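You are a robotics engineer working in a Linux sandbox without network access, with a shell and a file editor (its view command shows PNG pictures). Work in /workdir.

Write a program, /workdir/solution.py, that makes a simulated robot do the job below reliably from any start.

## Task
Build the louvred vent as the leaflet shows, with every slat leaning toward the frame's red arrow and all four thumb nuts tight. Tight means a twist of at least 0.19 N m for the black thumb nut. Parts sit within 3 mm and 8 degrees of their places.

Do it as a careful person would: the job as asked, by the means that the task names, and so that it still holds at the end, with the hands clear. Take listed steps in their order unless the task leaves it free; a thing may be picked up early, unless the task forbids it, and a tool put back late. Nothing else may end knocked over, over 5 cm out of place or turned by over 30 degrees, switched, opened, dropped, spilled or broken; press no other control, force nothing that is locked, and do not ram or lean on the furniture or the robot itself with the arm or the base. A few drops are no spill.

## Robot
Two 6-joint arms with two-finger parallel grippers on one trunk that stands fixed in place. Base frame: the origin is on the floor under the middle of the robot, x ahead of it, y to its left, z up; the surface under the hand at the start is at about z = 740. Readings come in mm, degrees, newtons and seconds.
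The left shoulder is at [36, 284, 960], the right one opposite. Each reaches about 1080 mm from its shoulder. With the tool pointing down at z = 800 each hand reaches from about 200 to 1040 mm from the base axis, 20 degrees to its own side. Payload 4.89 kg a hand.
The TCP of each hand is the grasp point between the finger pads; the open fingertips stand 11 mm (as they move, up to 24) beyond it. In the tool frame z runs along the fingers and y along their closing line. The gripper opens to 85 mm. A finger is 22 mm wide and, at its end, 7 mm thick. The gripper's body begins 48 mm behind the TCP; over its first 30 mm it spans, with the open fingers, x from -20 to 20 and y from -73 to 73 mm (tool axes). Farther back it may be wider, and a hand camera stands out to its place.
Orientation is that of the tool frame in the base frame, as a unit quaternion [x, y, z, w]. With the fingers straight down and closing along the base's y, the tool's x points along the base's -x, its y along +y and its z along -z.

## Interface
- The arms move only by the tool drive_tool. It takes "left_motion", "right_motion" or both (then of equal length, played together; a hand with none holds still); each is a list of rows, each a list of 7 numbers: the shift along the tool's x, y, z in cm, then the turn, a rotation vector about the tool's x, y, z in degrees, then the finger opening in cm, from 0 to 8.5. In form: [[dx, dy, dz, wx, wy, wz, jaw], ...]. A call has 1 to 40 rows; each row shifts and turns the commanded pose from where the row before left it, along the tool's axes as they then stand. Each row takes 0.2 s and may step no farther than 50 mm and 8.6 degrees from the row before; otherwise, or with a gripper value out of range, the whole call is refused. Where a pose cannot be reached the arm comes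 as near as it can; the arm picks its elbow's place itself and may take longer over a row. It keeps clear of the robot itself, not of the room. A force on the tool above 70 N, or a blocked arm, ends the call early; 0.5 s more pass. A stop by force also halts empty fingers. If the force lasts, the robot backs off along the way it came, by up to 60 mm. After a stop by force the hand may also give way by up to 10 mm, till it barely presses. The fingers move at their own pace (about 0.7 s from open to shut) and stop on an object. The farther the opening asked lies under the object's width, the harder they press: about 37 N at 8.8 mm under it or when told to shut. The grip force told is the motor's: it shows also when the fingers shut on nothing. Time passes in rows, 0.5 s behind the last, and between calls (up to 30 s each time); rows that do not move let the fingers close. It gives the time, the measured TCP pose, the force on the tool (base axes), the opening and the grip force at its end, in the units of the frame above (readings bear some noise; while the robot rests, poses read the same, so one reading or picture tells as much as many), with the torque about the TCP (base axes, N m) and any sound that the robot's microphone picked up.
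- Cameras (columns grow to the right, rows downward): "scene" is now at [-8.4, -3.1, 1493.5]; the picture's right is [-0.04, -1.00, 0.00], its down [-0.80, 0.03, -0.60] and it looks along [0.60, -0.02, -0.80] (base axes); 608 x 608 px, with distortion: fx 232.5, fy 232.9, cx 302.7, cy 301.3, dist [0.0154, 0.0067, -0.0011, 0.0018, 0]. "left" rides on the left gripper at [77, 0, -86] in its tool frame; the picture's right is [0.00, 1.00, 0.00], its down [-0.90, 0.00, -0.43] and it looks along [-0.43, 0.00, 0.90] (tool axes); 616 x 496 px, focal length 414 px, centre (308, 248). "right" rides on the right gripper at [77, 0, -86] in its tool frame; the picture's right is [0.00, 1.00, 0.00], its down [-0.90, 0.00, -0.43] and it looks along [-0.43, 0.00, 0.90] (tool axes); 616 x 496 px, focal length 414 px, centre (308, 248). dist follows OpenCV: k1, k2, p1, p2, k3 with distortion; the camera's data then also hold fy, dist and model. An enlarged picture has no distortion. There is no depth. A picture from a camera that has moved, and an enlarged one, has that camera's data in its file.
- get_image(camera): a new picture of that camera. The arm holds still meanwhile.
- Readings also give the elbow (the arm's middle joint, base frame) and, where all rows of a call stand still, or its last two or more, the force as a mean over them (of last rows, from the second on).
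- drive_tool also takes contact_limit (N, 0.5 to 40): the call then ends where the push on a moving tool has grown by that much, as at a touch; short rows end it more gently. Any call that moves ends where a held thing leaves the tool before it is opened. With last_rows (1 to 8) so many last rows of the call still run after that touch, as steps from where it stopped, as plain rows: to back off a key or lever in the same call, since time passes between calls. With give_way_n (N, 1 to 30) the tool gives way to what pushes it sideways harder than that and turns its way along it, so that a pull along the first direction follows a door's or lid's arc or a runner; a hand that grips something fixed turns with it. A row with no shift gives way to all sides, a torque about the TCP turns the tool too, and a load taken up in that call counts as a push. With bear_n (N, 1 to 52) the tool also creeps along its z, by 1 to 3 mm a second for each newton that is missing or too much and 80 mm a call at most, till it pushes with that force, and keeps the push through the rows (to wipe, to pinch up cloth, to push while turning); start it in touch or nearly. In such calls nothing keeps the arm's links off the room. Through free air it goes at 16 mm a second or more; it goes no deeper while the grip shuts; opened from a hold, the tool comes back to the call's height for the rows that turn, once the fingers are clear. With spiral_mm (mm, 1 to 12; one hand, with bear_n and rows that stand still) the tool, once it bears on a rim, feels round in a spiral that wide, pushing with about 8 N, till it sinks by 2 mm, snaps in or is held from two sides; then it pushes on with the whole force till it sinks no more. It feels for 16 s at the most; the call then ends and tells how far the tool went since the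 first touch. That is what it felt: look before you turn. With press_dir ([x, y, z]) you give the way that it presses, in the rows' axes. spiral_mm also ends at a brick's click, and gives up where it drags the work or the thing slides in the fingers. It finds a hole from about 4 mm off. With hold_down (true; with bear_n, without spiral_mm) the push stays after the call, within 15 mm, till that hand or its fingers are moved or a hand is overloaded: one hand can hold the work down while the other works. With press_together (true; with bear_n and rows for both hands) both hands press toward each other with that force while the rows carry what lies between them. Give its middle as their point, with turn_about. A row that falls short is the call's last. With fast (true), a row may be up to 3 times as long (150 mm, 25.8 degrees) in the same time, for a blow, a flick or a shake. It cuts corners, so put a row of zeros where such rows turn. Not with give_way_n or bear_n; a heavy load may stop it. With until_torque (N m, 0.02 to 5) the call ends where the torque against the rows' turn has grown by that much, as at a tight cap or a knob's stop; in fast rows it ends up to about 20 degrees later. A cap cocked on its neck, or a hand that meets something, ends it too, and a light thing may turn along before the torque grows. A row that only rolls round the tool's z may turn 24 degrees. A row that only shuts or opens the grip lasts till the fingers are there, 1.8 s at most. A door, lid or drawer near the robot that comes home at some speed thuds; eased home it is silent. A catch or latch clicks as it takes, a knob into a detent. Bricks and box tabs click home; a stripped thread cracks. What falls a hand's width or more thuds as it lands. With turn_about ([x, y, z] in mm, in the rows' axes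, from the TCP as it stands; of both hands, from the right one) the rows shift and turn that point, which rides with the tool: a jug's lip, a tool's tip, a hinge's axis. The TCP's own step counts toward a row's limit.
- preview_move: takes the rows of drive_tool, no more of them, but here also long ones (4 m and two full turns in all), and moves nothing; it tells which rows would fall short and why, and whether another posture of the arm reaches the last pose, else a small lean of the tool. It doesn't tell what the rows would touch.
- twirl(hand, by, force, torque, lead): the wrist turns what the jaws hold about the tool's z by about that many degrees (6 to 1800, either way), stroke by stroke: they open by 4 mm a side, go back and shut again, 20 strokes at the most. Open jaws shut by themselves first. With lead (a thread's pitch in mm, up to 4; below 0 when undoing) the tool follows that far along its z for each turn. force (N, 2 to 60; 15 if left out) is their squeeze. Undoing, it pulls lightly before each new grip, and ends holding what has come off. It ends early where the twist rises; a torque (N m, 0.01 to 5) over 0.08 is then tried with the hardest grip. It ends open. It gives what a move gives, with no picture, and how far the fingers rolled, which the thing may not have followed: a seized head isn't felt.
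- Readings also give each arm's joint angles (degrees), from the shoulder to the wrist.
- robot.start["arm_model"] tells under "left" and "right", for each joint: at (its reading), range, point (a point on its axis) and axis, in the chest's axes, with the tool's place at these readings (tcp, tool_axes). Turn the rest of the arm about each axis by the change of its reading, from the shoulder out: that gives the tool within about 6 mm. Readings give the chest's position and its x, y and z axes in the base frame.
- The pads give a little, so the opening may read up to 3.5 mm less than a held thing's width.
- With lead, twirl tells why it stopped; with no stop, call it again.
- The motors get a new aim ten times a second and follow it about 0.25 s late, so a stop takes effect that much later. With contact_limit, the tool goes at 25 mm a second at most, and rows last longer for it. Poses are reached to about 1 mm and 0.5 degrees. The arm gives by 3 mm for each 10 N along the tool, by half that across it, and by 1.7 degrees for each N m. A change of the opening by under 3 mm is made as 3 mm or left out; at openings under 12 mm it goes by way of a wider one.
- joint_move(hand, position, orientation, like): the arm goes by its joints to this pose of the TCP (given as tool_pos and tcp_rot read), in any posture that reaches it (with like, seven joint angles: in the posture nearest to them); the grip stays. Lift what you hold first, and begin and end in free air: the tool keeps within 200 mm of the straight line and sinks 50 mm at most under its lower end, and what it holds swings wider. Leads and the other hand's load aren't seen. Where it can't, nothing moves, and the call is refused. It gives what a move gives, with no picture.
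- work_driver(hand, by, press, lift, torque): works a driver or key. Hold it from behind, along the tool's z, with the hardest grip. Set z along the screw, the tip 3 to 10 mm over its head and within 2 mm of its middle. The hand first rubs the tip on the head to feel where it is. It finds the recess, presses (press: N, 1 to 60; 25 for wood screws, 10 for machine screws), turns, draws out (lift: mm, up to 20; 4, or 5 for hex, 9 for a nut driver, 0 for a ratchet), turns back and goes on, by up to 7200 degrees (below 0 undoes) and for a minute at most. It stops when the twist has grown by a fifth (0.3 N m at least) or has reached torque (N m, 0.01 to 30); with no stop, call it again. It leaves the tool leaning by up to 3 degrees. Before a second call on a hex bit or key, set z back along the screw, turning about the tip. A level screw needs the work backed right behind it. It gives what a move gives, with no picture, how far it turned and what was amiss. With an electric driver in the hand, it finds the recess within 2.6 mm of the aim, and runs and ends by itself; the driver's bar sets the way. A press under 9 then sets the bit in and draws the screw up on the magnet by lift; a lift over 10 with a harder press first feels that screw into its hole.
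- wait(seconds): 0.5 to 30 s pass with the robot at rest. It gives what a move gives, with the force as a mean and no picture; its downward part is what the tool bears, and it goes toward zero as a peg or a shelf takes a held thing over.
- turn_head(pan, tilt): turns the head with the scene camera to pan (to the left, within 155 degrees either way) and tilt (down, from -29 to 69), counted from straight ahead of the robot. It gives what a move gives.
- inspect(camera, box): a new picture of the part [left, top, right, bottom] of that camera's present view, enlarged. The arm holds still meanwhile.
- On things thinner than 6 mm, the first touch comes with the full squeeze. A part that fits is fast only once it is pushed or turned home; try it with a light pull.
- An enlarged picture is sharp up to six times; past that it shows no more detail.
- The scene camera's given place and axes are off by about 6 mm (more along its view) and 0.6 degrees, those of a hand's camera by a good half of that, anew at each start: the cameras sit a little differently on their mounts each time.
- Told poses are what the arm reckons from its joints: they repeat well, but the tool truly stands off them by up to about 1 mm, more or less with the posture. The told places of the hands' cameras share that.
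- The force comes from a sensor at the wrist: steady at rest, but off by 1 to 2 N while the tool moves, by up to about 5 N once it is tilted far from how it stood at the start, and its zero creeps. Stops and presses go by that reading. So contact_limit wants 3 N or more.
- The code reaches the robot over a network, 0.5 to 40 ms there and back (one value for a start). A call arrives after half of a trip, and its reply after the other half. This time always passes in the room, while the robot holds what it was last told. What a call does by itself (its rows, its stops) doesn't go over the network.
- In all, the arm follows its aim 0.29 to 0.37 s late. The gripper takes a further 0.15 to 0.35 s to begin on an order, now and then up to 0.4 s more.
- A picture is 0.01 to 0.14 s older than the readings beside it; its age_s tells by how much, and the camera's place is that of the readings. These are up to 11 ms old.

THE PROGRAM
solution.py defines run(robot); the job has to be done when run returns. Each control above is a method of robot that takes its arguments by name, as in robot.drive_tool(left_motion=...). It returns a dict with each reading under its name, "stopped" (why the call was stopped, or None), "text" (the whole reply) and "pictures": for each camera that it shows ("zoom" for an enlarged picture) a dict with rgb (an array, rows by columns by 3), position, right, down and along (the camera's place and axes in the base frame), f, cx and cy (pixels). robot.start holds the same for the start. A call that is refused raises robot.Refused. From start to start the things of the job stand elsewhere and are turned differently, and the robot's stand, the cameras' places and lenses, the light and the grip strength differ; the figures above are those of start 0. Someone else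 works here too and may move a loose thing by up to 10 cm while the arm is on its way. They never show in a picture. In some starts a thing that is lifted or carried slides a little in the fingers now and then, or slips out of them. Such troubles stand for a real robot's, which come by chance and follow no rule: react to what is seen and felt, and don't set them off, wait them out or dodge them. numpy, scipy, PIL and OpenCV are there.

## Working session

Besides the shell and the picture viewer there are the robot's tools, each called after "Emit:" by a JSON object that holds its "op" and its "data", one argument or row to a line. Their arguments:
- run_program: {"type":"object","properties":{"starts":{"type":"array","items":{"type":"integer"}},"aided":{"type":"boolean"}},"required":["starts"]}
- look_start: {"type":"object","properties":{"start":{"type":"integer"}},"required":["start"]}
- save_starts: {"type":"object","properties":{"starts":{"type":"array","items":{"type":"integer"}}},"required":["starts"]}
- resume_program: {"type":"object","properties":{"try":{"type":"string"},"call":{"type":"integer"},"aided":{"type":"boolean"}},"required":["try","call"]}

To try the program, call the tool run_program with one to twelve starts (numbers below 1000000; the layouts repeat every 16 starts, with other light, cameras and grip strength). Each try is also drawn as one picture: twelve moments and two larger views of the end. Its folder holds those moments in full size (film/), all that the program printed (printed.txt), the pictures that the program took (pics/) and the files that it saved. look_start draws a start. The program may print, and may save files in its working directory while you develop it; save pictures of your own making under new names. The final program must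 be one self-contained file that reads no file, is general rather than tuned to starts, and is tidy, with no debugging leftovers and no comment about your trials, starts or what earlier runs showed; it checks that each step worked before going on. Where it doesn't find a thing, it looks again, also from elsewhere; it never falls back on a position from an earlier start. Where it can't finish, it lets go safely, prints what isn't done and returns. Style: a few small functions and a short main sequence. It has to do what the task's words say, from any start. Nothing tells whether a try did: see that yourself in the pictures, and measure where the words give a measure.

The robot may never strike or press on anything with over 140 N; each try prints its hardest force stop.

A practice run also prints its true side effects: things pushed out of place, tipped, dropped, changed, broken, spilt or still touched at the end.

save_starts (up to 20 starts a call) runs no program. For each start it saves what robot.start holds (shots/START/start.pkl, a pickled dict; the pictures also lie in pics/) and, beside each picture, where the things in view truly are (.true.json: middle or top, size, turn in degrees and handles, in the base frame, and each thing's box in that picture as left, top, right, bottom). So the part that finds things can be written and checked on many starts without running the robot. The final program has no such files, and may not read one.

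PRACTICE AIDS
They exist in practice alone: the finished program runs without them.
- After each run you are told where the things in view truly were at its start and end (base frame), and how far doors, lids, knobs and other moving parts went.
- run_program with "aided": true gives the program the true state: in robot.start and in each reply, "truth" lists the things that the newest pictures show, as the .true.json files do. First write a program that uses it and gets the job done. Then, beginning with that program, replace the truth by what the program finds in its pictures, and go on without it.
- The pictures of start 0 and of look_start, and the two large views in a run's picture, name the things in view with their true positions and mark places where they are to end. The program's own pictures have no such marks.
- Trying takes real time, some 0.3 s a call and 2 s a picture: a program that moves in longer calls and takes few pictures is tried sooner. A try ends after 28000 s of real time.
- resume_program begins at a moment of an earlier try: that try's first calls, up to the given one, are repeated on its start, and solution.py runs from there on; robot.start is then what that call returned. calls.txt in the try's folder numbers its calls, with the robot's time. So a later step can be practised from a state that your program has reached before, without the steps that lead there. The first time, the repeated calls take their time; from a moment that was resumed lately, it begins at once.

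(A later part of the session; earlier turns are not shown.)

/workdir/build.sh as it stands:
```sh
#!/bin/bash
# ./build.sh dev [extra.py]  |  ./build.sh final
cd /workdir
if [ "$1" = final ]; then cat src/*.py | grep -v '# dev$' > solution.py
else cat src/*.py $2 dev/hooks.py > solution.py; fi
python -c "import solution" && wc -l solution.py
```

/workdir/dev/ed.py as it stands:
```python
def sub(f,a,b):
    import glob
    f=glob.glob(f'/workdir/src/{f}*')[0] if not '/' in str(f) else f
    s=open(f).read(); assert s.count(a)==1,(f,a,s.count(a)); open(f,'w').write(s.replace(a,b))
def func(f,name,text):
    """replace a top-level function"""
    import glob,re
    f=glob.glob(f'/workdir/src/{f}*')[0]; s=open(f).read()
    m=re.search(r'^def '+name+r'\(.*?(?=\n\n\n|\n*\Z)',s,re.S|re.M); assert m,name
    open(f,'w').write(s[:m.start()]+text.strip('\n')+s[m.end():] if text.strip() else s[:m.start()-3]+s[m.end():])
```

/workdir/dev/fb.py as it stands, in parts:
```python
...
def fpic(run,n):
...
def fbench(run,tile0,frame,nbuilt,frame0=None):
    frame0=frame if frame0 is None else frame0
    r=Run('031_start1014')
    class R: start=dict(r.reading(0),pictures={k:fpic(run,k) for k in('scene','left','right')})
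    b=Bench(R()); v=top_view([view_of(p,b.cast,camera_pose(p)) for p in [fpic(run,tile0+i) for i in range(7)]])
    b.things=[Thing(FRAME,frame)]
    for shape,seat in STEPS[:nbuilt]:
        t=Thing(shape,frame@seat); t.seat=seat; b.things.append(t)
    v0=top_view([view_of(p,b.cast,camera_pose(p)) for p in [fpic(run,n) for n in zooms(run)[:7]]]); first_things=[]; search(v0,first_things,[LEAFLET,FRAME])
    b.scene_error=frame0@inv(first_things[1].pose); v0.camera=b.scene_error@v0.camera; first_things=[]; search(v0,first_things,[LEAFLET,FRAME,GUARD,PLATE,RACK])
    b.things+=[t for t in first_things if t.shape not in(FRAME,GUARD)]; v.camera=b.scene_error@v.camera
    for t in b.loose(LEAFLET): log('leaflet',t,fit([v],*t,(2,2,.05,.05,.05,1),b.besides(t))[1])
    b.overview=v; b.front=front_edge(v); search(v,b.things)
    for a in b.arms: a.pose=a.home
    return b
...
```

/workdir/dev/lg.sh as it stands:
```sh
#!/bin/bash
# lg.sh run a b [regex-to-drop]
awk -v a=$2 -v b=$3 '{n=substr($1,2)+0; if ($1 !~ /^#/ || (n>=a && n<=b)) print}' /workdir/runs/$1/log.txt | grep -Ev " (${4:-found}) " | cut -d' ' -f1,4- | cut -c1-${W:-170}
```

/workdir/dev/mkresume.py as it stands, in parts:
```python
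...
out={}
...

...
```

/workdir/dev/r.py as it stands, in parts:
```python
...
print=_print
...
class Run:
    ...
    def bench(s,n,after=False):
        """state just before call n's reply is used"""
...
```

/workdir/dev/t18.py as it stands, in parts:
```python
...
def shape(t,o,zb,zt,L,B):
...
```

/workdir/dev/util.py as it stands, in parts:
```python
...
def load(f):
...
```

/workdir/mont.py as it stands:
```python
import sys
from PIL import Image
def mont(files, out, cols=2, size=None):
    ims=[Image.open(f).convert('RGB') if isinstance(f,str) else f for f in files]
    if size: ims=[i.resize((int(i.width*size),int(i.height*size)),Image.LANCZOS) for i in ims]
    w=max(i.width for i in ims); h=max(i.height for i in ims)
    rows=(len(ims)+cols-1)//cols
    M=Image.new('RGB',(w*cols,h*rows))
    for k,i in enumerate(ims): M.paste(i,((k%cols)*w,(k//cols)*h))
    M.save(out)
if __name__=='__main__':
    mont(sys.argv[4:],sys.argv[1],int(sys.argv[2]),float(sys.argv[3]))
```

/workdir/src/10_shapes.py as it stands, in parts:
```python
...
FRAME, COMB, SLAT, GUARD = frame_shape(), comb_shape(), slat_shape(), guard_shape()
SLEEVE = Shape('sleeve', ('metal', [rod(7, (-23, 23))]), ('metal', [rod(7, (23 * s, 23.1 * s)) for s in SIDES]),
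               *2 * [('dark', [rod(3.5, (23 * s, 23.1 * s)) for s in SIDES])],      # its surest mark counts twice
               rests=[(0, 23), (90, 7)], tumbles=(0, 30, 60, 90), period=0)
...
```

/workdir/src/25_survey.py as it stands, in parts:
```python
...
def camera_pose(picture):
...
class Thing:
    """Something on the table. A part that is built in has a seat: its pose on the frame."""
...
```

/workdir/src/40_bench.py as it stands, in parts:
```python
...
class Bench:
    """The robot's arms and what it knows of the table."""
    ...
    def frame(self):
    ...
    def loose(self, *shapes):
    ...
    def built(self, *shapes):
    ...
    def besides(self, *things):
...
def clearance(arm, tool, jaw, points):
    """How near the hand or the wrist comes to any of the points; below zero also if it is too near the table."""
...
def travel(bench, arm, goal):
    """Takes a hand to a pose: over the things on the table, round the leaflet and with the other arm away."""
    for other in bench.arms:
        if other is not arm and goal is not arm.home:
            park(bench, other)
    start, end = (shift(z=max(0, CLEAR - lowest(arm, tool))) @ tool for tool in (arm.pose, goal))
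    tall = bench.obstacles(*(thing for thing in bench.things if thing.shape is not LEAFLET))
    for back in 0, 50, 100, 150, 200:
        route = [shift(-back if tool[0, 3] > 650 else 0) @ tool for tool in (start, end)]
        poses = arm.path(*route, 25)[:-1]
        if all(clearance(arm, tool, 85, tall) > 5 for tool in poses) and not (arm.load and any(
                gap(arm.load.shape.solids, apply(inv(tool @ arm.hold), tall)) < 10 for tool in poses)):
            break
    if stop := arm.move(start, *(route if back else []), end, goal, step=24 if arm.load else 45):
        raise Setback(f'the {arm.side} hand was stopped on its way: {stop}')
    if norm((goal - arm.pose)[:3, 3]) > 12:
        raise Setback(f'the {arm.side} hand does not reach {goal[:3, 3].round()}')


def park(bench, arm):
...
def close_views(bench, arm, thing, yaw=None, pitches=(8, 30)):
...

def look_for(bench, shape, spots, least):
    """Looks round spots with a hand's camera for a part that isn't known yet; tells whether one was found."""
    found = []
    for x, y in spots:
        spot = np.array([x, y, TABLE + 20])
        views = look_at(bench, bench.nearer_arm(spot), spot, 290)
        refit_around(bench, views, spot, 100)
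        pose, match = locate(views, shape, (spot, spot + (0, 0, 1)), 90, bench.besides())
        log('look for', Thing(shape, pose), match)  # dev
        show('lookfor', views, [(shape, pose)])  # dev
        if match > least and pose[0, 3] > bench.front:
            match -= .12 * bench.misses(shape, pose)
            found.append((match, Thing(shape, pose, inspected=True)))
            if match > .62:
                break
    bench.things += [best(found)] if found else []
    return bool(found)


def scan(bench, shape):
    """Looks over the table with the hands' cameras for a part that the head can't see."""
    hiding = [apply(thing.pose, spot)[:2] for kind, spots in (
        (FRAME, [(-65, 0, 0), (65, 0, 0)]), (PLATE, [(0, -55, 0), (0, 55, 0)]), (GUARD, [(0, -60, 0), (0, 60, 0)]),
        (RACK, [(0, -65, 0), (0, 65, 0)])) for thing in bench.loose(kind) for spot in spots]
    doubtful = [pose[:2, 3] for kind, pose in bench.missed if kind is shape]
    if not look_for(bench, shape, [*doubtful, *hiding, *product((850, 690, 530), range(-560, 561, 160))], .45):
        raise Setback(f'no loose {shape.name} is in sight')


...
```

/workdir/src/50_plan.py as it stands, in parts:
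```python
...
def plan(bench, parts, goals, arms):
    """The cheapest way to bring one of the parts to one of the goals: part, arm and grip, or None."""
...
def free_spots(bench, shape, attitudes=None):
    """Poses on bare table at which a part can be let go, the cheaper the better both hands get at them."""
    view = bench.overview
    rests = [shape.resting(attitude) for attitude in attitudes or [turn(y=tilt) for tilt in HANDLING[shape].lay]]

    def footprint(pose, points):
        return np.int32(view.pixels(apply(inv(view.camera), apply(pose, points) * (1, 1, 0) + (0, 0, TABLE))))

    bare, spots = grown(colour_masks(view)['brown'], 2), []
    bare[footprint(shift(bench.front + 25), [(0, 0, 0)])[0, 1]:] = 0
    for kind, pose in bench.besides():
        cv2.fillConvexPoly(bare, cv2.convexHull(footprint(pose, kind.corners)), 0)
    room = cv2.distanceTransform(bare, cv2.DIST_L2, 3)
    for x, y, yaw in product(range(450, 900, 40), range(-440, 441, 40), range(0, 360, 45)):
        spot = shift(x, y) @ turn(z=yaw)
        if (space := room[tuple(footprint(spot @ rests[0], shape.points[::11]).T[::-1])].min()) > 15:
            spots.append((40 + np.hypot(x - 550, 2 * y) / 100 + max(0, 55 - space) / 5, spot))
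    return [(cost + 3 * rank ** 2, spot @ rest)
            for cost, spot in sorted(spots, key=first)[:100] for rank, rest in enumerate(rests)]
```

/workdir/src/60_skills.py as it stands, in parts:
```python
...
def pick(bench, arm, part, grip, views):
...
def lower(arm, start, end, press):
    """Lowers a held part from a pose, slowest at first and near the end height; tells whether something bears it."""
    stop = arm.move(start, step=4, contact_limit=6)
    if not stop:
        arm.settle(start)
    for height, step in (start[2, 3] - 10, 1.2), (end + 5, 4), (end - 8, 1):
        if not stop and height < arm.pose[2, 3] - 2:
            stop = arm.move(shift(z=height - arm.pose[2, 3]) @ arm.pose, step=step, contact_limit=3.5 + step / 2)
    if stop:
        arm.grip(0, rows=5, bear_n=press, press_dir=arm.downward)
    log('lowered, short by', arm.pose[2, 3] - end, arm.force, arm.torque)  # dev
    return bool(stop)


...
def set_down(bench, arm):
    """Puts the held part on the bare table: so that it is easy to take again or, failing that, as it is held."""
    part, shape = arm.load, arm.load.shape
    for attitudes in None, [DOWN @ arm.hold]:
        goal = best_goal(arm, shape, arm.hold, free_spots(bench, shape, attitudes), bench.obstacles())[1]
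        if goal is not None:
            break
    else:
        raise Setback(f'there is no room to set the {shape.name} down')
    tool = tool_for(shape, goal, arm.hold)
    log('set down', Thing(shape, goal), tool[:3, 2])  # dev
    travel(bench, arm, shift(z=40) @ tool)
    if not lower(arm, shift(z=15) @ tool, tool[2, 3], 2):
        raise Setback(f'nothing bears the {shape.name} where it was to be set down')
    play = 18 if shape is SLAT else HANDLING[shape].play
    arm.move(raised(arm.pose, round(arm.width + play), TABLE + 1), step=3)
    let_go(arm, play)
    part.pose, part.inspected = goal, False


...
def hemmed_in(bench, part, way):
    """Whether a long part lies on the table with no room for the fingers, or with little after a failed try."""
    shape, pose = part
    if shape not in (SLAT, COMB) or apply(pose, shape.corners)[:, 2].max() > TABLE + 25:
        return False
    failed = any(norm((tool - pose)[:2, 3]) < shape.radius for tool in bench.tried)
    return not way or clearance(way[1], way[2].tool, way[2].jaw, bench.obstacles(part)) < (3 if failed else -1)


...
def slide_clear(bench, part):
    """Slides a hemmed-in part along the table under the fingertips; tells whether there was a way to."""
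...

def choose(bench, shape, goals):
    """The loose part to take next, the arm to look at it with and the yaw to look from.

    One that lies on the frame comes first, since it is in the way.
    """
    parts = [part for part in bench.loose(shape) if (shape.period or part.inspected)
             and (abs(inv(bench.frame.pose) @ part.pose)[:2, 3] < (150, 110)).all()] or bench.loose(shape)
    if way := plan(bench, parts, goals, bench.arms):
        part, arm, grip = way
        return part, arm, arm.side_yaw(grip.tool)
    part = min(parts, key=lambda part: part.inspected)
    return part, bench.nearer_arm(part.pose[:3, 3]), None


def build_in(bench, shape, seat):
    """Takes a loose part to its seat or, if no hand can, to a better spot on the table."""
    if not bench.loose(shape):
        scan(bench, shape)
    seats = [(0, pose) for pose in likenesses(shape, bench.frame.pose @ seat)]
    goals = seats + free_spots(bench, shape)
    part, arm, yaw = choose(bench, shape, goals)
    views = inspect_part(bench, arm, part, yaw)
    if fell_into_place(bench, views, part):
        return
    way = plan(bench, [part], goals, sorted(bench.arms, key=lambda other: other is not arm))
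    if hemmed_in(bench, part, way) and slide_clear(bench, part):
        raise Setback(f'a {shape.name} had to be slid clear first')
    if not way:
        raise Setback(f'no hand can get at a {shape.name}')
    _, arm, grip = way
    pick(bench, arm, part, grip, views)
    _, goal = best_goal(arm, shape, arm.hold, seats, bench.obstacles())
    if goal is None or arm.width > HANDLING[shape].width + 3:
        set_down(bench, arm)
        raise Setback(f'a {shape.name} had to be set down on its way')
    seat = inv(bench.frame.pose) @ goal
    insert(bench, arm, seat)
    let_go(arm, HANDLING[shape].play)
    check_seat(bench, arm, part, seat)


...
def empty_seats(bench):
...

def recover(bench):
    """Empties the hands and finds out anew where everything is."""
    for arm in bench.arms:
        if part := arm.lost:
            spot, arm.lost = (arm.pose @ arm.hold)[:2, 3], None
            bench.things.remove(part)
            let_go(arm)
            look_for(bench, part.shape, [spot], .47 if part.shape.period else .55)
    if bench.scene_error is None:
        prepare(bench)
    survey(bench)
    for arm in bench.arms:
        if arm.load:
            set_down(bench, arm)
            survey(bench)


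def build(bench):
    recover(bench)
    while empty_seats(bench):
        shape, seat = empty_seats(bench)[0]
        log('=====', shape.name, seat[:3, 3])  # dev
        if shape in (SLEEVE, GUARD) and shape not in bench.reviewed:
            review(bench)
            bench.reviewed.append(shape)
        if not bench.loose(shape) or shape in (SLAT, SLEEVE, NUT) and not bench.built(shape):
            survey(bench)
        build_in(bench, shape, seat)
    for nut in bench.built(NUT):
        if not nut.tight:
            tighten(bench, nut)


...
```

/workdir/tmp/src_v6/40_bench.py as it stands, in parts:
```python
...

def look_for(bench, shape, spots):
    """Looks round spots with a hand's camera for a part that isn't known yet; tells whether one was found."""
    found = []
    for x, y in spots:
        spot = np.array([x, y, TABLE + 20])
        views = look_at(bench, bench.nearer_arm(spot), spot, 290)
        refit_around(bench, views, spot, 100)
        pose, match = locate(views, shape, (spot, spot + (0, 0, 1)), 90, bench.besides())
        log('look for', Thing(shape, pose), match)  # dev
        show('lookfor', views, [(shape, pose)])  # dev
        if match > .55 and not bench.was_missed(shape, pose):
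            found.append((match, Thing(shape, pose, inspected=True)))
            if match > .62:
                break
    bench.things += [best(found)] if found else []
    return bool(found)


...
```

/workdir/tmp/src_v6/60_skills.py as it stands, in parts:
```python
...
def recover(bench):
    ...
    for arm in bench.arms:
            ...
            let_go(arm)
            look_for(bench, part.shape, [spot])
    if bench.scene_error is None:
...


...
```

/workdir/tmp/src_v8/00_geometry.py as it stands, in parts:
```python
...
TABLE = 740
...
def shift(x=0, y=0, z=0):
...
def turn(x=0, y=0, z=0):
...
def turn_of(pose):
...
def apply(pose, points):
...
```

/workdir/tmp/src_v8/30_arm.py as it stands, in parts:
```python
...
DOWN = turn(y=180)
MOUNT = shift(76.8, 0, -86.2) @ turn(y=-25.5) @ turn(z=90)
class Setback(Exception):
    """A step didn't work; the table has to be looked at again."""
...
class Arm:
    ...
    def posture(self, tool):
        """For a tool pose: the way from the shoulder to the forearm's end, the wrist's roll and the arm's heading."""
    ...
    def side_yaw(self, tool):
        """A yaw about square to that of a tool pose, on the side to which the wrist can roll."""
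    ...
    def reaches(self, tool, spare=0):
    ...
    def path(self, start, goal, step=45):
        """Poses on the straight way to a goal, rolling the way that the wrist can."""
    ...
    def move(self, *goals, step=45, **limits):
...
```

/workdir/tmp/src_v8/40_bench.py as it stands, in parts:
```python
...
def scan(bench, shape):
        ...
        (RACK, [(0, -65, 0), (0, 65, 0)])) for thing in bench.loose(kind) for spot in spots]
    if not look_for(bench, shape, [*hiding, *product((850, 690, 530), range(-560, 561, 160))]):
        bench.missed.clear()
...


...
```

```bash
cd /workdir/dev; W=200 ./lg.sh 034_start2008 0 120 'found|overview|survey' | head -40; python - <<'E'
from r import *
r=Run('034_start2008')
for n in list(range(14,24))+[113,114,115]:
    c=r.calls[n]
    if c[0]=='drive_tool': d=c[2]; print(n,len(c[1]['right_motion']),{k:v for k,v in c[1].items() if 'motion' not in k},d['right_tool_pos'],d['right_force'],d['right_grip_width'],d['right_joint angles'],(d['stopped'] or '')[:60])
E
```

```text
#8 ===== nut [-104.   58.   66.]
#8 plan 71.09 [nut [ 946.8 -317.2  753. ] yaw -28.7 tilt 90.0 pitch -0.0 m0.80 right [-0.   -0.   17.25] [ 0.12  0.23 -0.97] [16 27 1.56 False]]
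#12 inspect nut [ 950.4 -319.3  752. ] yaw -30.4 tilt 90.0 pitch 0.0 (true [-0.4  0.3  0. ] y59 t90) 0.79
#12 plan 72.01 [nut [ 950.4 -319.3  752. ] yaw -30.4 tilt 90.0 pitch 0.0 m0.80 (true [-0.4  0.3  0. ] y59 t90) right [ 0.    0.   17.25] [ 0.13  0.22 -0.97] [16 27 1.56 False]]
#14 last look nut [ 950.4 -319.2  752. ] yaw -30.7 tilt 90.1 pitch 0.0 0.70
#17 at grip [-0.46 -0.21 -0.65] [-1.5 -2.7 -1.4]
#18 gripped 16.0 [-0.7 -1.6 -2. ]
#19 lifted 16.0 [ 0.  -1.1 -1.7] [ 0.2  -0.08  0.03]
#19 set down nut [650.    0.  750.6] yaw 90.0 tilt -44.0 pitch 0.0 [ 0.26 -0.69 -0.67]
#23 lowered, short by -7.02 [-0.4 -0.2  1.9] [-0.16 -0.1   0.05]
#23 PRINT Looking again: nothing bears the nut where it was to be set down
#32 set down nut [650.    0.  750.6] yaw 90.0 tilt -44.0 pitch 0.0 [ 0.26 -0.69 -0.67]
#37 lowered, short by -7.02 [-1.  -0.8  2.3] [-0.16 -0.07  0.04]
#37 PRINT Looking again: nothing bears the nut where it was to be set down
#46 set down nut [650.    0.  750.6] yaw 90.0 tilt -44.0 pitch 0.0 [ 0.26 -0.69 -0.67]
#50 lowered, short by -6.82 [-1.2 -0.6  2.6] [-0.13 -0.05  0.01]
#50 PRINT Looking again: nothing bears the nut where it was to be set down
#59 set down nut [650.    0.  750.6] yaw 90.0 tilt -44.0 pitch 0.0 [ 0.26 -0.69 -0.67]
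#63 lowered, short by -6.92 [-1.4 -0.2  1.8] [-0.18 -0.14  0.08]
#63 PRINT Looking again: nothing bears the nut where it was to be set down
#72 set down nut [650.    0.  750.6] yaw 90.0 tilt -44.0 pitch 0.0 [ 0.26 -0.69 -0.67]
#77 lowered, short by -7.32 [-1.6  0.3  2.2] [-0.08 -0.04  0.03]
#77 PRINT Looking again: nothing bears the nut where it was to be set down
#86 set down nut [650.    0.  750.6] yaw 90.0 tilt -44.0 pitch 0.0 [ 0.26 -0.69 -0.67]
#92 lowered, short by -7.02 [-1.   0.2  1.7] [-0.17 -0.12  0.09]
#92 PRINT Looking again: nothing bears the nut where it was to be set down
#101 set down nut [650.    0.  750.6] yaw 90.0 tilt -44.0 pitch 0.0 [ 0.26 -0.69 -0.67]
#105 lowered, short by -6.92 [-1.2  0.5  2. ] [-0.25 -0.06 -0.01]
#105 PRINT Looking again: nothing bears the nut where it was to be set down
#114 set down nut [650.    0.  750.6] yaw 90.0 tilt -44.0 pitch 0.0 [ 0.26 -0.69 -0.67]
#115 PRINT Looking again: the nut has slipped out
15 1 {} [938.2, -340.0, 841.0] [-1.0, -1.5, -0.8] 27.2 [-7.3, 58.6, 0.0, 48.7, 113.3, 76.3, -66.1] 
16 11 {'contact_limit': 8} [945.1, -328.1, 789.6] [-1.0, -1.0, -1.3] 27.2 [-6.5, 62.9, 0.0, 48.1, 117.1, 76.4, -65.2] 
17 9 {'contact_limit': 6} [948.5, -322.9, 769.4] [-1.5, -2.7, -1.4] 27.2 [-6.1, 65.0, 0.0, 47.1, 118.3, 76.4, -64.9] 
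18 1 {} [948.5, -322.9, 769.3] [-0.7, -1.6, -2.0] 16.0 [-6.1, 65.0, 0.0, 47.1, 118.3, 76.4, -64.9] 
19 5 {'contact_limit': 15} [948.7, -323.2, 783.1] [0.0, -1.1, -1.7] 16.0 [-6.1, 64.0, 0.0, 46.8, 117.1, 76.4, -64.9] 
20 25 {} [644.8, 12.5, 814.1] [-0.8, 0.0, -0.2] 16.0 [39.3, 55.1, 0.0, 64.4, 100.1, 134.7, 41.1] 
21 7 {'contact_limit': 6} [646.1, 12.2, 789.8] [-1.0, 0.6, 0.0] 16.0 [39.3, 57.1, 0.0, 64.6, 102.2, 134.7, 41.0] 
22 9 {'contact_limit': 4.1} [646.1, 13.1, 780.5] [-1.0, -0.4, -0.7] 16.0 [39.3, 57.8, 0.0, 64.6, 102.9, 134.7, 41.0] 
23 14 {'contact_limit': 4.0} [645.4, 13.3, 768.0] [-0.4, -0.2, 1.9] 16.0 [39.4, 58.9, 0.0, 64.6, 103.9, 134.7, 41.1] 
115 31 {} [627.0, -43.7, 875.6] [-0.4, -0.1, -1.0] 0.0 [35.7, 42.6, 0.0, 77.5, 106.2, 131.2, 35.0] stopped in row 27 (right hand): the held thing left the tool
```

```bash
cd /workdir/dev; python - <<'E'
from ed import *
sub('60','(end - 8, 1)','(end - 16, 1)')
sub('60','''        raise Setback(f'nothing bears the {shape.name} where''','''        bench.missed.append(Thing(shape, goal))
        raise Setback(f'nothing bears the {shape.name} where''')
sub('50','''    for kind, pose in bench.besides():
        cv2.fillConvexPoly''','''    for kind, pose in bench.besides() + bench.missed:
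        cv2.fillConvexPoly''')
E
cd ..; ./build.sh dev dev/xr.py
```

```text
1778 solution.py
```

Emit:
{"op": "resume_program", "data": {
  "try": "033_start2008",
  "call": 784,
  "aided": true
}}

```text
start 2008: the program ran to its end; ended at 1430 s after 87 calls; force stops 0; side effects: none; picture: runs/036_start2008/film.png
truly, at the start (base frame, mm): vent frame middle [793.0, -199.0, 771.0], turned -89.0 degrees; slotted comb middle [612.0, 231.0, 750.0], turned -81.0 degrees; slotted comb middle [678.0, 124.0, 750.0], turned -93.0 degrees; louvre slat middle [825.0, 227.0, 769.0], turned 90.0 degrees; louvre slat middle [713.0, 87.0, 744.0], turned 175.0 degrees; louvre slat middle [825.0, 167.0, 769.0], turned 90.0 degrees; louvre slat middle [825.0, 123.0, 769.0], turned -90.0 degrees; louvre slat middle [825.0, 93.0, 769.0], turned -90.0 degrees; louvre slat middle [825.0, 63.0, 769.0], turned -90.0 degrees; louvre slat middle [802.0, 297.0, 744.0], turned 107.0 degrees; louvre slat middle [825.0, 3.0, 769.0], turned -90.0 degrees; spacer sleeve middle [593.0, -200.0, 763.0], turned -146.0 degrees; spacer sleeve middle [660.0, -659.0, 763.0], turned 34.0 degrees; spacer sleeve middle [616.0, -241.0, 763.0], turned 127.0 degrees; spacer sleeve middle [630.0, -155.0, 763.0], turned -28.0 degrees; finger guard middle [836.0, -501.0, 751.0], turned -74.0 degrees
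truly, at the end (base frame, mm): vent frame middle [793.0, -200.0, 771.0], turned -89.0 degrees; slotted comb middle [734.0, -201.0, 752.0], turned 91.0 degrees; slotted comb middle [850.0, -199.0, 752.0], turned 91.0 degrees; louvre slat middle [794.0, -280.0, 768.0], turned -89.0 degrees; louvre slat middle [790.0, -154.0, 768.0], turned -89.0 degrees; louvre slat middle [794.0, -259.0, 768.0], turned -89.0 degrees; louvre slat middle [792.0, -238.0, 768.0], turned -89.0 degrees; louvre slat middle [793.0, -217.0, 768.0], turned -89.0 degrees; louvre slat middle [792.0, -196.0, 768.0], turned -89.0 degrees; louvre slat middle [792.0, -175.0, 768.0], turned -89.0 degrees; louvre slat middle [790.0, -133.0, 768.0], turned -89.0 degrees; spacer sleeve middle [736.0, -305.0, 767.0], turned 158.0 degrees; finger guard middle [793.0, -200.0, 801.0], turned -89.0 degrees; black thumb nut middle [737.0, -305.0, 806.0], turned 84.0 degrees; black thumb nut middle [849.0, -94.0, 806.0], turned -112.0 degrees; black thumb nut middle [733.0, -97.0, 806.0], turned -151.0 degrees
#20 Looking again: the nut has slipped out
#54 Looking again: a nut had to be set down on its way
#87 The vent is built and its nuts are tight.
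```

Emit:
{"op": "resume_program", "data": {
  "try": "032_start500",
  "call": 684,
  "aided": true
}}

```text
start 500: the program ran to its end; ended at 1224 s after 37 calls; force stops 0; side effects: none; picture: runs/037_start500/film.png
truly, at the start (base frame, mm): vent frame middle [601.0, -26.0, 771.0], turned 81.0 degrees; slotted comb middle [541.0, 250.0, 750.0], turned 95.0 degrees; slotted comb middle [622.0, 249.0, 750.0], turned -90.0 degrees; louvre slat middle [775.0, 377.0, 769.0], turned 90.0 degrees; louvre slat middle [788.0, 466.0, 744.0], turned -148.0 degrees; louvre slat middle [678.0, 343.0, 744.0], turned 7.0 degrees; louvre slat middle [775.0, 273.0, 769.0], turned -90.0 degrees; louvre slat middle [775.0, 243.0, 769.0], turned -90.0 degrees; louvre slat middle [775.0, 213.0, 769.0], turned -90.0 degrees; louvre slat middle [793.0, 67.0, 744.0], turned 135.0 degrees; louvre slat middle [775.0, 153.0, 769.0], turned -90.0 degrees; spacer sleeve middle [525.0, -216.0, 763.0], turned 16.0 degrees; spacer sleeve middle [516.0, -308.0, 763.0], turned 22.0 degrees; spacer sleeve middle [681.0, -342.0, 763.0], turned 71.0 degrees; spacer sleeve middle [826.0, -102.0, 763.0], turned 15.0 degrees; finger guard middle [787.0, -325.0, 751.0], turned -92.0 degrees
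truly, at the end (base frame, mm): vent frame middle [600.0, -28.0, 771.0], turned 81.0 degrees; slotted comb middle [542.0, -19.0, 752.0], turned -99.0 degrees; slotted comb middle [657.0, -36.0, 752.0], turned 81.0 degrees; louvre slat middle [593.0, -73.0, 768.0], turned 82.0 degrees; louvre slat middle [605.0, 10.0, 768.0], turned 82.0 degrees; louvre slat middle [608.0, 31.0, 768.0], turned 82.0 degrees; louvre slat middle [590.0, -94.0, 768.0], turned 82.0 degrees; louvre slat middle [597.0, -52.0, 768.0], turned 82.0 degrees; louvre slat middle [599.0, -31.0, 768.0], turned 82.0 degrees; louvre slat middle [611.0, 52.0, 768.0], turned 82.0 degrees; louvre slat middle [603.0, -11.0, 768.0], turned 82.0 degrees; spacer sleeve middle [558.0, 84.0, 767.0], turned 101.0 degrees; spacer sleeve middle [527.0, -122.0, 767.0], turned 10.0 degrees; finger guard middle [599.0, -28.0, 801.0], turned 81.0 degrees; black thumb nut middle [527.0, -122.0, 806.0], turned -11.0 degrees; black thumb nut middle [641.0, -139.0, 806.0], turned -121.0 degrees
#37 The vent is built and its nuts are tight.
```

Emit:
{"op": "resume_program", "data": {
  "try": "032_start505",
  "call": 442,
  "aided": true
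}}

```text
start 505: the program ran to its end; ended at 873 s after 38 calls; force stops 0; side effects: none; picture: runs/038_start505/film.png
truly, at the start (base frame, mm): vent frame middle [665.0, -132.0, 771.0], turned -91.0 degrees; slotted comb middle [503.0, 102.0, 750.0], turned -85.0 degrees; slotted comb middle [569.0, 173.0, 750.0], turned -87.0 degrees; louvre slat middle [725.0, 277.0, 769.0], turned 90.0 degrees; louvre slat middle [725.0, 247.0, 769.0], turned 90.0 degrees; louvre slat middle [833.0, -182.0, 744.0], turned -5.0 degrees; louvre slat middle [725.0, 173.0, 769.0], turned -90.0 degrees; louvre slat middle [689.0, 349.0, 744.0], turned 77.0 degrees; louvre slat middle [725.0, 113.0, 769.0], turned -90.0 degrees; louvre slat middle [725.0, 83.0, 769.0], turned -90.0 degrees; louvre slat middle [725.0, 53.0, 769.0], turned -90.0 degrees; spacer sleeve middle [547.0, -379.0, 769.0], turned 57.0 degrees; spacer sleeve middle [540.0, -270.0, 763.0], turned 4.0 degrees; spacer sleeve middle [525.0, -106.0, 763.0], turned -149.0 degrees; spacer sleeve middle [646.0, -301.0, 763.0], turned -76.0 degrees; finger guard middle [824.0, -464.0, 751.0], turned -180.0 degrees
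truly, at the end (base frame, mm): vent frame middle [665.0, -132.0, 771.0], turned -91.0 degrees; slotted comb middle [723.0, -133.0, 752.0], turned -91.0 degrees; slotted comb middle [608.0, -131.0, 752.0], turned -92.0 degrees; louvre slat middle [665.0, -107.0, 768.0], turned -91.0 degrees; louvre slat middle [666.0, -86.0, 768.0], turned -91.0 degrees; louvre slat middle [664.0, -212.0, 768.0], turned -91.0 degrees; louvre slat middle [667.0, -65.0, 768.0], turned -91.0 degrees; louvre slat middle [665.0, -191.0, 768.0], turned -91.0 degrees; louvre slat middle [666.0, -128.0, 768.0], turned -91.0 degrees; louvre slat middle [665.0, -149.0, 768.0], turned -91.0 degrees; louvre slat middle [665.0, -170.0, 768.0], turned -91.0 degrees; spacer sleeve middle [605.0, -235.0, 767.0], turned -78.0 degrees; spacer sleeve middle [721.0, -237.0, 767.0], turned 66.0 degrees; spacer sleeve middle [726.0, -30.0, 767.0], turned -69.0 degrees; spacer sleeve middle [609.0, -26.0, 767.0], turned 132.0 degrees; finger guard middle [824.0, -464.0, 751.0], turned -180.0 degrees
#38 The vent is built and its nuts are tight.
```

```bash
cd /workdir; R=runs/033_start2008; ls $R/pics/*.png | xargs -n1 basename | awk -F_ '$1>=650 && $1<=730' | grep -v zoom | tr '\n' ' '; sed -n '596,660p' $R/calls.txt | grep -v inspect | tr '\n' ';'; grep -h "does not reach" runs/0*/printed.txt | sed 's/.*again: //' | sort | uniq -c; grep -l "does not reach" runs/0*/printed.txt; python mont.py tmp/m.png 3 0.66 $(ls $R/pics/*.png | awk -F/ '{split($NF,a,"_"); if (a[1]>=676 && a[1]<=712) print}' | grep -v zoom | head -9)
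```

```text
651_right.png 667_scene.png 676_left.png 678_left.png 681_scene.png 690_left.png 692_left.png 695_right.png 700_scene.png 709_left.png 711_left.png 713_left.png 728_scene.png 596 1011.5 s drive_tool;597 1011.5 s get_image;598 1013.2 s drive_tool;599 1013.2 s get_image;600 1024.8 s drive_tool;601 1024.8 s get_image;602 1026.2 s drive_tool;603 1029.0 s drive_tool;604 1031.4 s drive_tool;605 1032.6 s drive_tool;606 1034.2 s drive_tool;607 1041.3 s drive_tool;608 1043.3 s drive_tool;609 1045.7 s drive_tool;610 1048.0 s drive_tool;611 1049.6 s drive_tool;612 1050.4 s drive_tool;613 1051.6 s drive_tool;614 1053.0 s drive_tool;615 1057.2 s drive_tool;616 1057.2 s get_image;624 1066.5 s drive_tool;625 1066.5 s get_image;626 1068.1 s drive_tool;627 1068.1 s get_image;628 1074.5 s drive_tool;629 1078.7 s drive_tool;630 1078.7 s get_image;638 1087.0 s drive_tool;639 1087.1 s get_image;640 1088.7 s drive_tool;641 1088.7 s get_image;642 1094.5 s drive_tool;643 1099.1 s drive_tool;644 1099.1 s get_image;645 1100.5 s drive_tool;646 1101.5 s drive_tool;647 1102.2 s drive_tool;648 1106.2 s drive_tool;649 1106.2 s get_image;657 1113.8 s drive_tool;658 1113.8 s get_image;659 1115.5 s drive_tool;660 1115.5 s get_image;      1 the left hand does not reach [ 436. -166.  806.]
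      7 the left hand does not reach [ 436. -167.  806.]
      1 the left hand does not reach [719.  17. 820.]
      1 the right hand does not reach [ 480. -580. 1060.]
      1 the right hand does not reach [896. -34. 903.]
runs/028_start503/printed.txt
runs/033_start2008/printed.txt
runs/033_start2011/printed.txt
```

View /workdir/tmp/m.png

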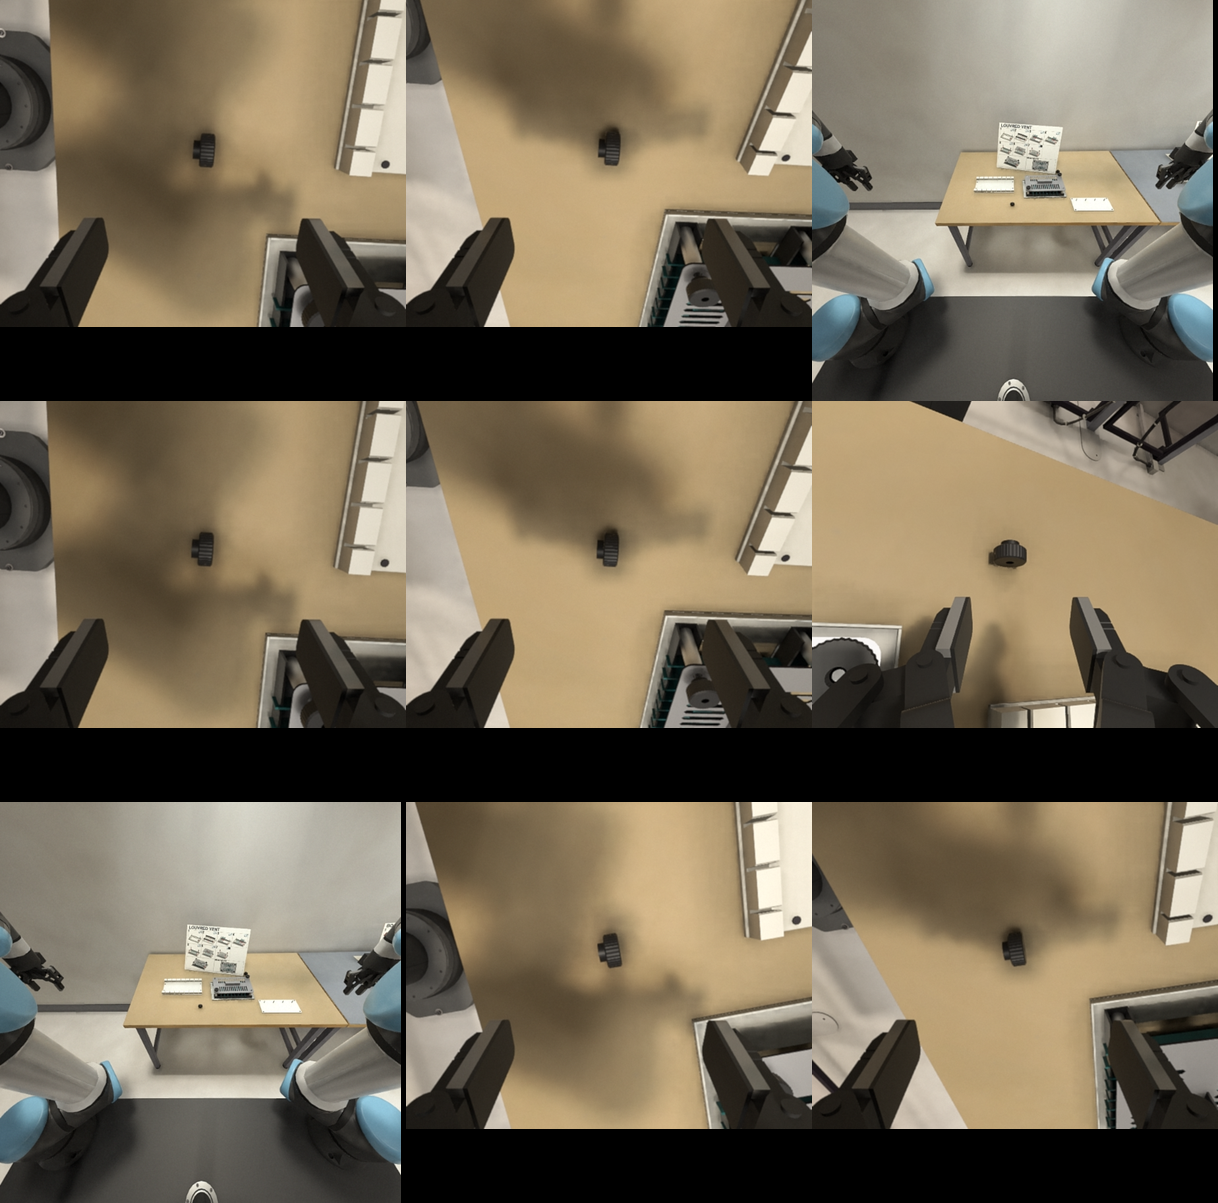

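```bash
cd /workdir; cat > dev/x5.py <<'E'


def run(robot):
    import pickle
    bench = Bench(robot); rng = np.random.default_rng(1); out = []
    for arm in bench.arms: park(bench, arm)
    while len(out) < 700:
        arm = bench.arms[len(out) % 2]; a, lean = rng.uniform(0, 6.283), rng.uniform(0, 1) ** .5 * 60
        tool = shift(rng.uniform(400, 1000), arm.sign * rng.uniform(-300, 650), rng.uniform(760, 900)) @ turn(lean * np.cos(a), lean * np.sin(a)) @ turn(z=rng.uniform(-180, 180)) @ DOWN
        if not arm.reaches(tool, 4) or clearance(arm, tool, 30, np.zeros((0, 3))) < 0: continue
        poses = [arm.home] + arm.path(arm.home, tool)
        rows = [[*map(float, [*s[:3, 3] / 10, *turn_of(s), 5.])] for s in [inv(a) @ b for a, b in zip(poses, poses[1:])]]
        if len(rows) > 40: continue
        try: text = robot.preview_move(**{arm.side + '_motion': rows})['text']
        except robot.Refused as e: text = 'REFUSED ' + str(e)
        out.append((arm.side, tool, poses, text))
    pickle.dump((out, robot.start['arm_model']), open('reach.pkl', 'wb'))
E
./build.sh dev dev/x5.py
```

```text
1778 solution.py
```

Emit:
{"op": "run_program", "data": {
  "starts": [0],
  "aided": true
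}}

```text
start 0: the program ran to its end; ended at 15 s after 702 calls; force stops 0; side effects: none; picture: runs/039_start0/film.png
truly, at the start (base frame, mm): vent frame middle [744.0, -106.0, 771.0], turned -93.0 degrees; slotted comb middle [536.0, 230.0, 750.0], turned -95.0 degrees; slotted comb middle [601.0, 220.0, 750.0], turned -92.0 degrees; louvre slat middle [621.0, 430.0, 744.0], turned 157.0 degrees; louvre slat middle [913.0, 299.0, 744.0], turned 3.0 degrees; louvre slat middle [775.0, 267.0, 769.0], turned 90.0 degrees; louvre slat middle [775.0, 223.0, 769.0], turned -90.0 degrees; louvre slat middle [775.0, 193.0, 769.0], turned -90.0 degrees; louvre slat middle [887.0, 60.0, 744.0], turned -12.0 degrees; louvre slat middle [542.0, -24.0, 744.0], turned -157.0 degrees; louvre slat middle [732.0, 73.0, 752.0], turned 102.0 degrees; spacer sleeve middle [555.0, -148.0, 763.0], turned -162.0 degrees; spacer sleeve middle [600.0, -148.0, 763.0], turned 129.0 degrees; spacer sleeve middle [521.0, -174.0, 763.0], turned 72.0 degrees; spacer sleeve middle [802.0, -346.0, 763.0], turned 9.0 degrees; finger guard middle [799.0, -493.0, 751.0], turned -26.0 degrees
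truly, at the end (base frame, mm): vent frame middle [744.0, -106.0, 771.0], turned -93.0 degrees; slotted comb middle [536.0, 230.0, 750.0], turned -95.0 degrees; slotted comb middle [601.0, 220.0, 750.0], turned -92.0 degrees; louvre slat middle [621.0, 430.0, 744.0], turned 157.0 degrees; louvre slat middle [913.0, 299.0, 744.0], turned 3.0 degrees; louvre slat middle [775.0, 267.0, 769.0], turned 90.0 degrees; louvre slat middle [775.0, 223.0, 769.0], turned -90.0 degrees; louvre slat middle [775.0, 193.0, 769.0], turned -90.0 degrees; louvre slat middle [887.0, 60.0, 744.0], turned -12.0 degrees; louvre slat middle [542.0, -24.0, 744.0], turned -157.0 degrees; louvre slat middle [732.0, 73.0, 752.0], turned 102.0 degrees; spacer sleeve middle [555.0, -148.0, 763.0], turned -162.0 degrees; spacer sleeve middle [600.0, -148.0, 763.0], turned 129.0 degrees; spacer sleeve middle [521.0, -174.0, 763.0], turned 72.0 degrees; spacer sleeve middle [802.0, -346.0, 763.0], turned 9.0 degrees; finger guard middle [799.0, -493.0, 751.0], turned -26.0 degrees
```

```bash
cd /workdir/dev; export OMP_NUM_THREADS=1 PYTHONPATH=.:$PYTHONPATH; cat > t46.py <<'E'
from r import *
import re,collections
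out,model=pickle.load(open('../runs/039_start0/reach.pkl','rb'))
b=Run('031_start1014').bench(50); A={a.side:a for a in b.arms}
C=collections.Counter(re.sub(r'[-\d.]+','#',t)[:260] for *_,t in out)
if len(sys.argv)<2:
  for k,v in C.most_common(8): print(v,k.replace('\n',' | '))
  print([j['range'] for j in model['left']['joints']] if 'joints' in model['left'] else model['left'].keys())
E
python t46.py
```

```text
699 every row is in reach
1 left hand would fall short: row # (row #: the arm would meet the robot's body; short by # mm and # degrees; no clear posture reaches the last pose from here; it does with the tool turned by [#, #, #] degrees about the base axes)
dict_keys(['at', 'range', 'point', 'axis', 'slides', 'tcp', 'tool_axes'])
```

```bash
cd /workdir/dev; export OMP_NUM_THREADS=1 PYTHONPATH=.:$PYTHONPATH; cat > t47.py <<'E'
from fb import *
out,model=pickle.load(open('../runs/039_start0/reach.pkl','rb')); print(model['left']['range'])
run='033_start2008'; b=fbench(run,851,shift(793,-199,740)@turn(z=-89),18); arm=b.arms[1]
arm.pose=camera_pose(fpic(run,695))@inv(MOUNT); print(arm.pose[:3],arm.posture(arm.pose))
def mv(*goals,step=45,**k):
    poses=[arm.pose]
    for g in goals: poses+=arm.path(poses[-1],g,step)
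    print(len(goals),len(poses))
    for p in poses[::2]: s,roll,h=arm.posture(p); print(p[:3,3],p[:3,2],round(norm(s)),round(roll),round(h))
    arm.pose=poses[-1]
arm.move=mv; park(b,arm)
E
python t47.py | tail -24; cat ../runs/033_start2008/calls.txt | sed -n '642,649p'
```

```text
[[-170.0, 170.0], [-95.0, 112.0], [0.0, 0.0], [2.0, 164.0], [-66.0, 273.0], [-170.0, 170.0], [-175.0, 175.0]]
#0 0s c4 leaflet leaflet [975.5 -91.6 744. ] yaw -10.7 tilt 30.0 pitch -0.0 m0.77 0.76
[[ -0.72  -0.    -0.7  720.03]
 [ -0.33   0.88   0.34 -32.36]
 [  0.61   0.48  -0.63 824.84]] (array([785.37, 159.75,  87.34]), np.float64(11.969895282648386), np.float64(11.497453135667515))
3 17
[720.03 -32.36 824.84] [-0.7   0.34 -0.63] 806 12 11
[702.88 -71.47 879.33] [-0.66  0.32 -0.68] 776 11 10
[ 668.59 -149.71  907.12] [-0.58  0.28 -0.77] 708 10 5
[ 634.3  -227.94  934.92] [-0.49  0.24 -0.84] 647 11 0
[ 600.01 -306.18  962.71] [-0.39  0.19 -0.9 ] 593 14 -6
[ 565.72 -384.41  990.51] [-0.28  0.14 -0.95] 546 18 -13
[ 531.43 -462.65 1018.31] [-0.17  0.08 -0.98] 509 25 -22
[ 497.14 -540.88 1046.1 ] [-0.06  0.03 -1.  ] 483 33 -32
[ 480. -580. 1060.] [ 0.  0. -1.] 475 38 -38
642 1094.5 s drive_tool
643 1099.1 s drive_tool
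644 1099.1 s get_image
645 1100.5 s drive_tool
646 1101.5 s drive_tool
647 1102.2 s drive_tool
648 1106.2 s drive_tool
649 1106.2 s get_image
```

```bash
cd /workdir/dev; export OMP_NUM_THREADS=1 PYTHONPATH=.:$PYTHONPATH; python - <<'E'
from ed import *
sub('40','''    if stop := arm.move(start, *(route if back else []), end, goal, step=24 if arm.load else 45):
        raise Setback(f'the {arm.side} hand was stopped on its way: {stop}')
    if norm((goal - arm.pose)[:3, 3]) > 12:
        raise Setback(f'the {arm.side} hand does not reach {goal[:3, 3].round()}')
''','''    for way in [start, *(route if back else []), end, goal], [goal]:
        if stop := arm.move(*way, step=24 if arm.load else 45):
            raise Setback(f'the {arm.side} hand was stopped on its way: {stop}')
        if norm((goal - arm.pose)[:3, 3]) < 12:
            return
    raise Setback(f'the {arm.side} hand does not reach {goal[:3, 3].round()}')
''')
sub('60','''def choose(bench, shape, goals):''','''def buried(bench, part):
    """Whether a part is a sleeve that has fallen through between the slats."""
    inside = (abs(inv(bench.frame.pose) @ part.pose)[:3, 3] < (90, 50, 25)).all()
    return part.shape is SLEEVE and part.inspected and inside and bool(bench.built(SLAT))


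def uncover(bench, part):
    """Takes the slat nearest to a buried part out again."""
    slat = min(bench.built(SLAT), key=lambda slat: norm((slat.pose - part.pose)[:2, 3]))
    if way := plan(bench, [slat], free_spots(bench, SLAT), bench.arms):
        _, arm, grip = way
        slat.seat = None
        pick(bench, arm, slat, grip, close_views(bench, arm, slat, arm.side_yaw(grip.tool)))
        set_down(bench, arm)


def choose(bench, shape, goals):''')
sub('60','''    if not way:
        raise Setback(f'no hand can get at a {shape.name}')
''','''    if hemmed_in(bench, part, way) and buried(bench, part):
        uncover(bench, part)
        raise Setback(f'a {shape.name} had to be uncovered first')
    if not way:
        raise Setback(f'no hand can get at a {shape.name}')
''')
sub('60','''    if hemmed_in(bench, part, way) and slide_clear(bench, part):
        raise Setback(f'a {shape.name} had to be slid clear first')
    if hemmed_in(bench, part, way) and buried(bench, part):
        uncover(bench, part)
        raise Setback(f'a {shape.name} had to be uncovered first')
''','''    if hemmed_in(bench, part, way) and (uncover if buried(bench, part) else slide_clear)(bench, part):
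        raise Setback(f'room had to be made round a {shape.name}')
''')
sub('60','''    """Takes the slat nearest to a buried part out again."""''','''    """Takes the slat nearest to a buried part out again; tells whether there was a way to."""''')
sub('60','''arm.side_yaw(grip.tool)))
        set_down(bench, arm)
''','''arm.side_yaw(grip.tool)))
        set_down(bench, arm)
    return bool(way)
''')
sub('60','''    """Whether a long part lies on the table with no room for the fingers, or with little after a failed try."""
    shape, pose = part
    if shape not in (SLAT, COMB) or apply(pose, shape.corners)[:, 2].max() > TABLE + 25:
        return False
''','''    """Whether a long or buried part lies with no room for the fingers, or with little after a failed try."""
    shape, pose = part
    if not (shape in (SLAT, COMB) and apply(pose, shape.corners)[:, 2].max() < TABLE + 25 or buried(bench, part)):
        return False
''')
sub('60','''def recover(bench):''','''def next_step(bench):
    """The leaflet's next step; but a buried part comes before the slats that were taken out for it."""
    return max(empty_seats(bench), key=lambda step: any(buried(bench, part) for part in bench.loose(step[0])))


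def recover(bench):''')
sub('60','shape, seat = empty_seats(bench)[0]','shape, seat = next_step(bench)')
E
W=150 ./lg.sh 032_start503 590 660 | grep -E "look|PRINT|survey|inspect" | head -8
```

```text
#598 survey leaflet:1 frame:1 guard:1 pin plate:1 rack:1 comb:0 slat:0 nut:4 sleeve:0
#606 survey leaflet:1 frame:1 guard:1 pin plate:1 rack:1 comb:0 slat:0 nut:4 sleeve:0
#610 look for sleeve [588.7 -90.1 747.3] yaw 172.0 tilt 90.0 pitch -0.0 0.45
#614 look for sleeve [ 603.1 -141.7  797.9] yaw 92.4 tilt 74.3 pitch 1.4 0.58
#618 look for sleeve [ 545.7 -496.5  744.4] yaw -91.4 tilt 89.9 pitch -0.0 0.43
#622 look for sleeve [ 576.  -259.5  763.3] yaw -2.0 tilt 75.3 pitch 0.9 (true [ 6.  24.5  3.7] y68 t0) 0.44
#626 look for sleeve [ 778.4 -576.3  750.8] yaw 76.5 tilt 90.0 pitch -0.0 0.47
#630 look for sleeve [ 723.4 -495.9  744.1] yaw 76.4 tilt 90.0 pitch 0.0 0.51
```

```bash
cd /workdir/dev; export OMP_NUM_THREADS=1 PYTHONPATH=.:$PYTHONPATH; python - <<'E'
from ed import *
sub('40','def look_for(bench, shape, spots, least):','def look_for(bench, shape, spots):')
sub('40','if match > least and pose[0, 3] > bench.front:','if match > .45 and pose[0, 3] > bench.front:')
sub('40','range(-560, 561, 160))], .45):','range(-560, 561, 160))]):')
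sub('60','look_for(bench, part.shape, [spot], .47 if part.shape.period else .55)','look_for(bench, part.shape, [spot])')
E
NS=$(grep " look for " ../runs/032_start503/log.txt | awk '{n=substr($1,2)+0; if(n>=589&&n<=760) print n}'); echo $NS; python t29.py 032_start503:$(echo $NS | cut -d' ' -f1-12 | tr ' ' :) | cut -d' ' -f3,4,9- | cut -c1-110
```

```text
589 610 614 618 622 626 630 635 639 644 648 652
0.50 #589 sleeve [ 609.1 -111.7  748. ] yaw 0.8 tilt 90.0 pitch 0.0 (true [ 9.9  3.7 -2. ] y91 t90) 0.49
0.45 #610 sleeve [575.2  -9.5 747.9] yaw 1.5 tilt 89.8 pitch -0.0 (true [  1.8 -16.5  19.1] y-139 t0) 0.43
0.58 #614 sleeve [ 650.5 -231.4  744.9] yaw -138.9 tilt 90.0 pitch 0.0 0.52
0.43 #618 sleeve [ 516.5 -405.5  765.2] yaw 46.9 tilt 91.3 pitch -1.2 0.30
0.44 #622 sleeve [ 606.1 -449.5  805.3] yaw -15.3 tilt 52.6 pitch -0.1 0.47
0.47 #626 sleeve [ 774.9 -575.7  749.2] yaw 76.3 tilt 90.0 pitch -0.0 0.45
0.51 #630 sleeve [ 723.4 -496.   744.1] yaw 76.4 tilt 90.0 pitch 0.0 0.51
0.34 #635 sleeve [619.9 116.7 803.5] yaw 89.8 tilt 88.1 pitch -2.9 0.42
0.34 #639 sleeve [720.6 161.1 796.6] yaw -92.8 tilt 82.0 pitch -0.8 0.33
0.38 #644 sleeve [ 770.7 -565.7  770.4] yaw 0.1 tilt -0.6 pitch -2.3 0.43
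0.45 #648 sleeve [ 773.  -487.   764.9] yaw -106.4 tilt 78.4 pitch -0.7 0.47
0.66 #652 sleeve [ 854.3 -236.8  801.1] yaw 0.5 tilt 35.1 pitch -0.8 0.51
```

```bash
cd /workdir/dev; export OMP_NUM_THREADS=1 PYTHONPATH=.:$PYTHONPATH; python mkresume.py 032_start503:584; cat >> xr.py <<'E'
_rec = recover; _first = [1]
def recover(bench):
    if _first:
        _first.clear(); bench.reviewed.append(SLEEVE); arm = bench.arms[1]; look_for(bench, SLEEVE, [(arm.pose @ arm.hold)[:2, 3]])
    _rec(bench)
_scans = []; _scan = scan
def scan(bench, shape):
    _scans.append(1)
    if len(_scans) > 1: raise RuntimeError('second scan')
    _scan(bench, shape)
E
python - <<'E'
from r import *
r=Run('032_start503')
for n in (583,584,585): print(n,r.calls[n][0],[ (k,d['seat'] is None) for k,d in r.states[n]['things'] if k=='sleeve'])
E
cd ..; ./build.sh dev dev/xr.py
```

```text
032_start503:584 drive_tool 994.6
583 drive_tool [('sleeve', False), ('sleeve', False), ('sleeve', False)]
584 drive_tool [('sleeve', False), ('sleeve', False), ('sleeve', False)]
585 drive_tool [('sleeve', False), ('sleeve', False), ('sleeve', False)]
1812 solution.py
```

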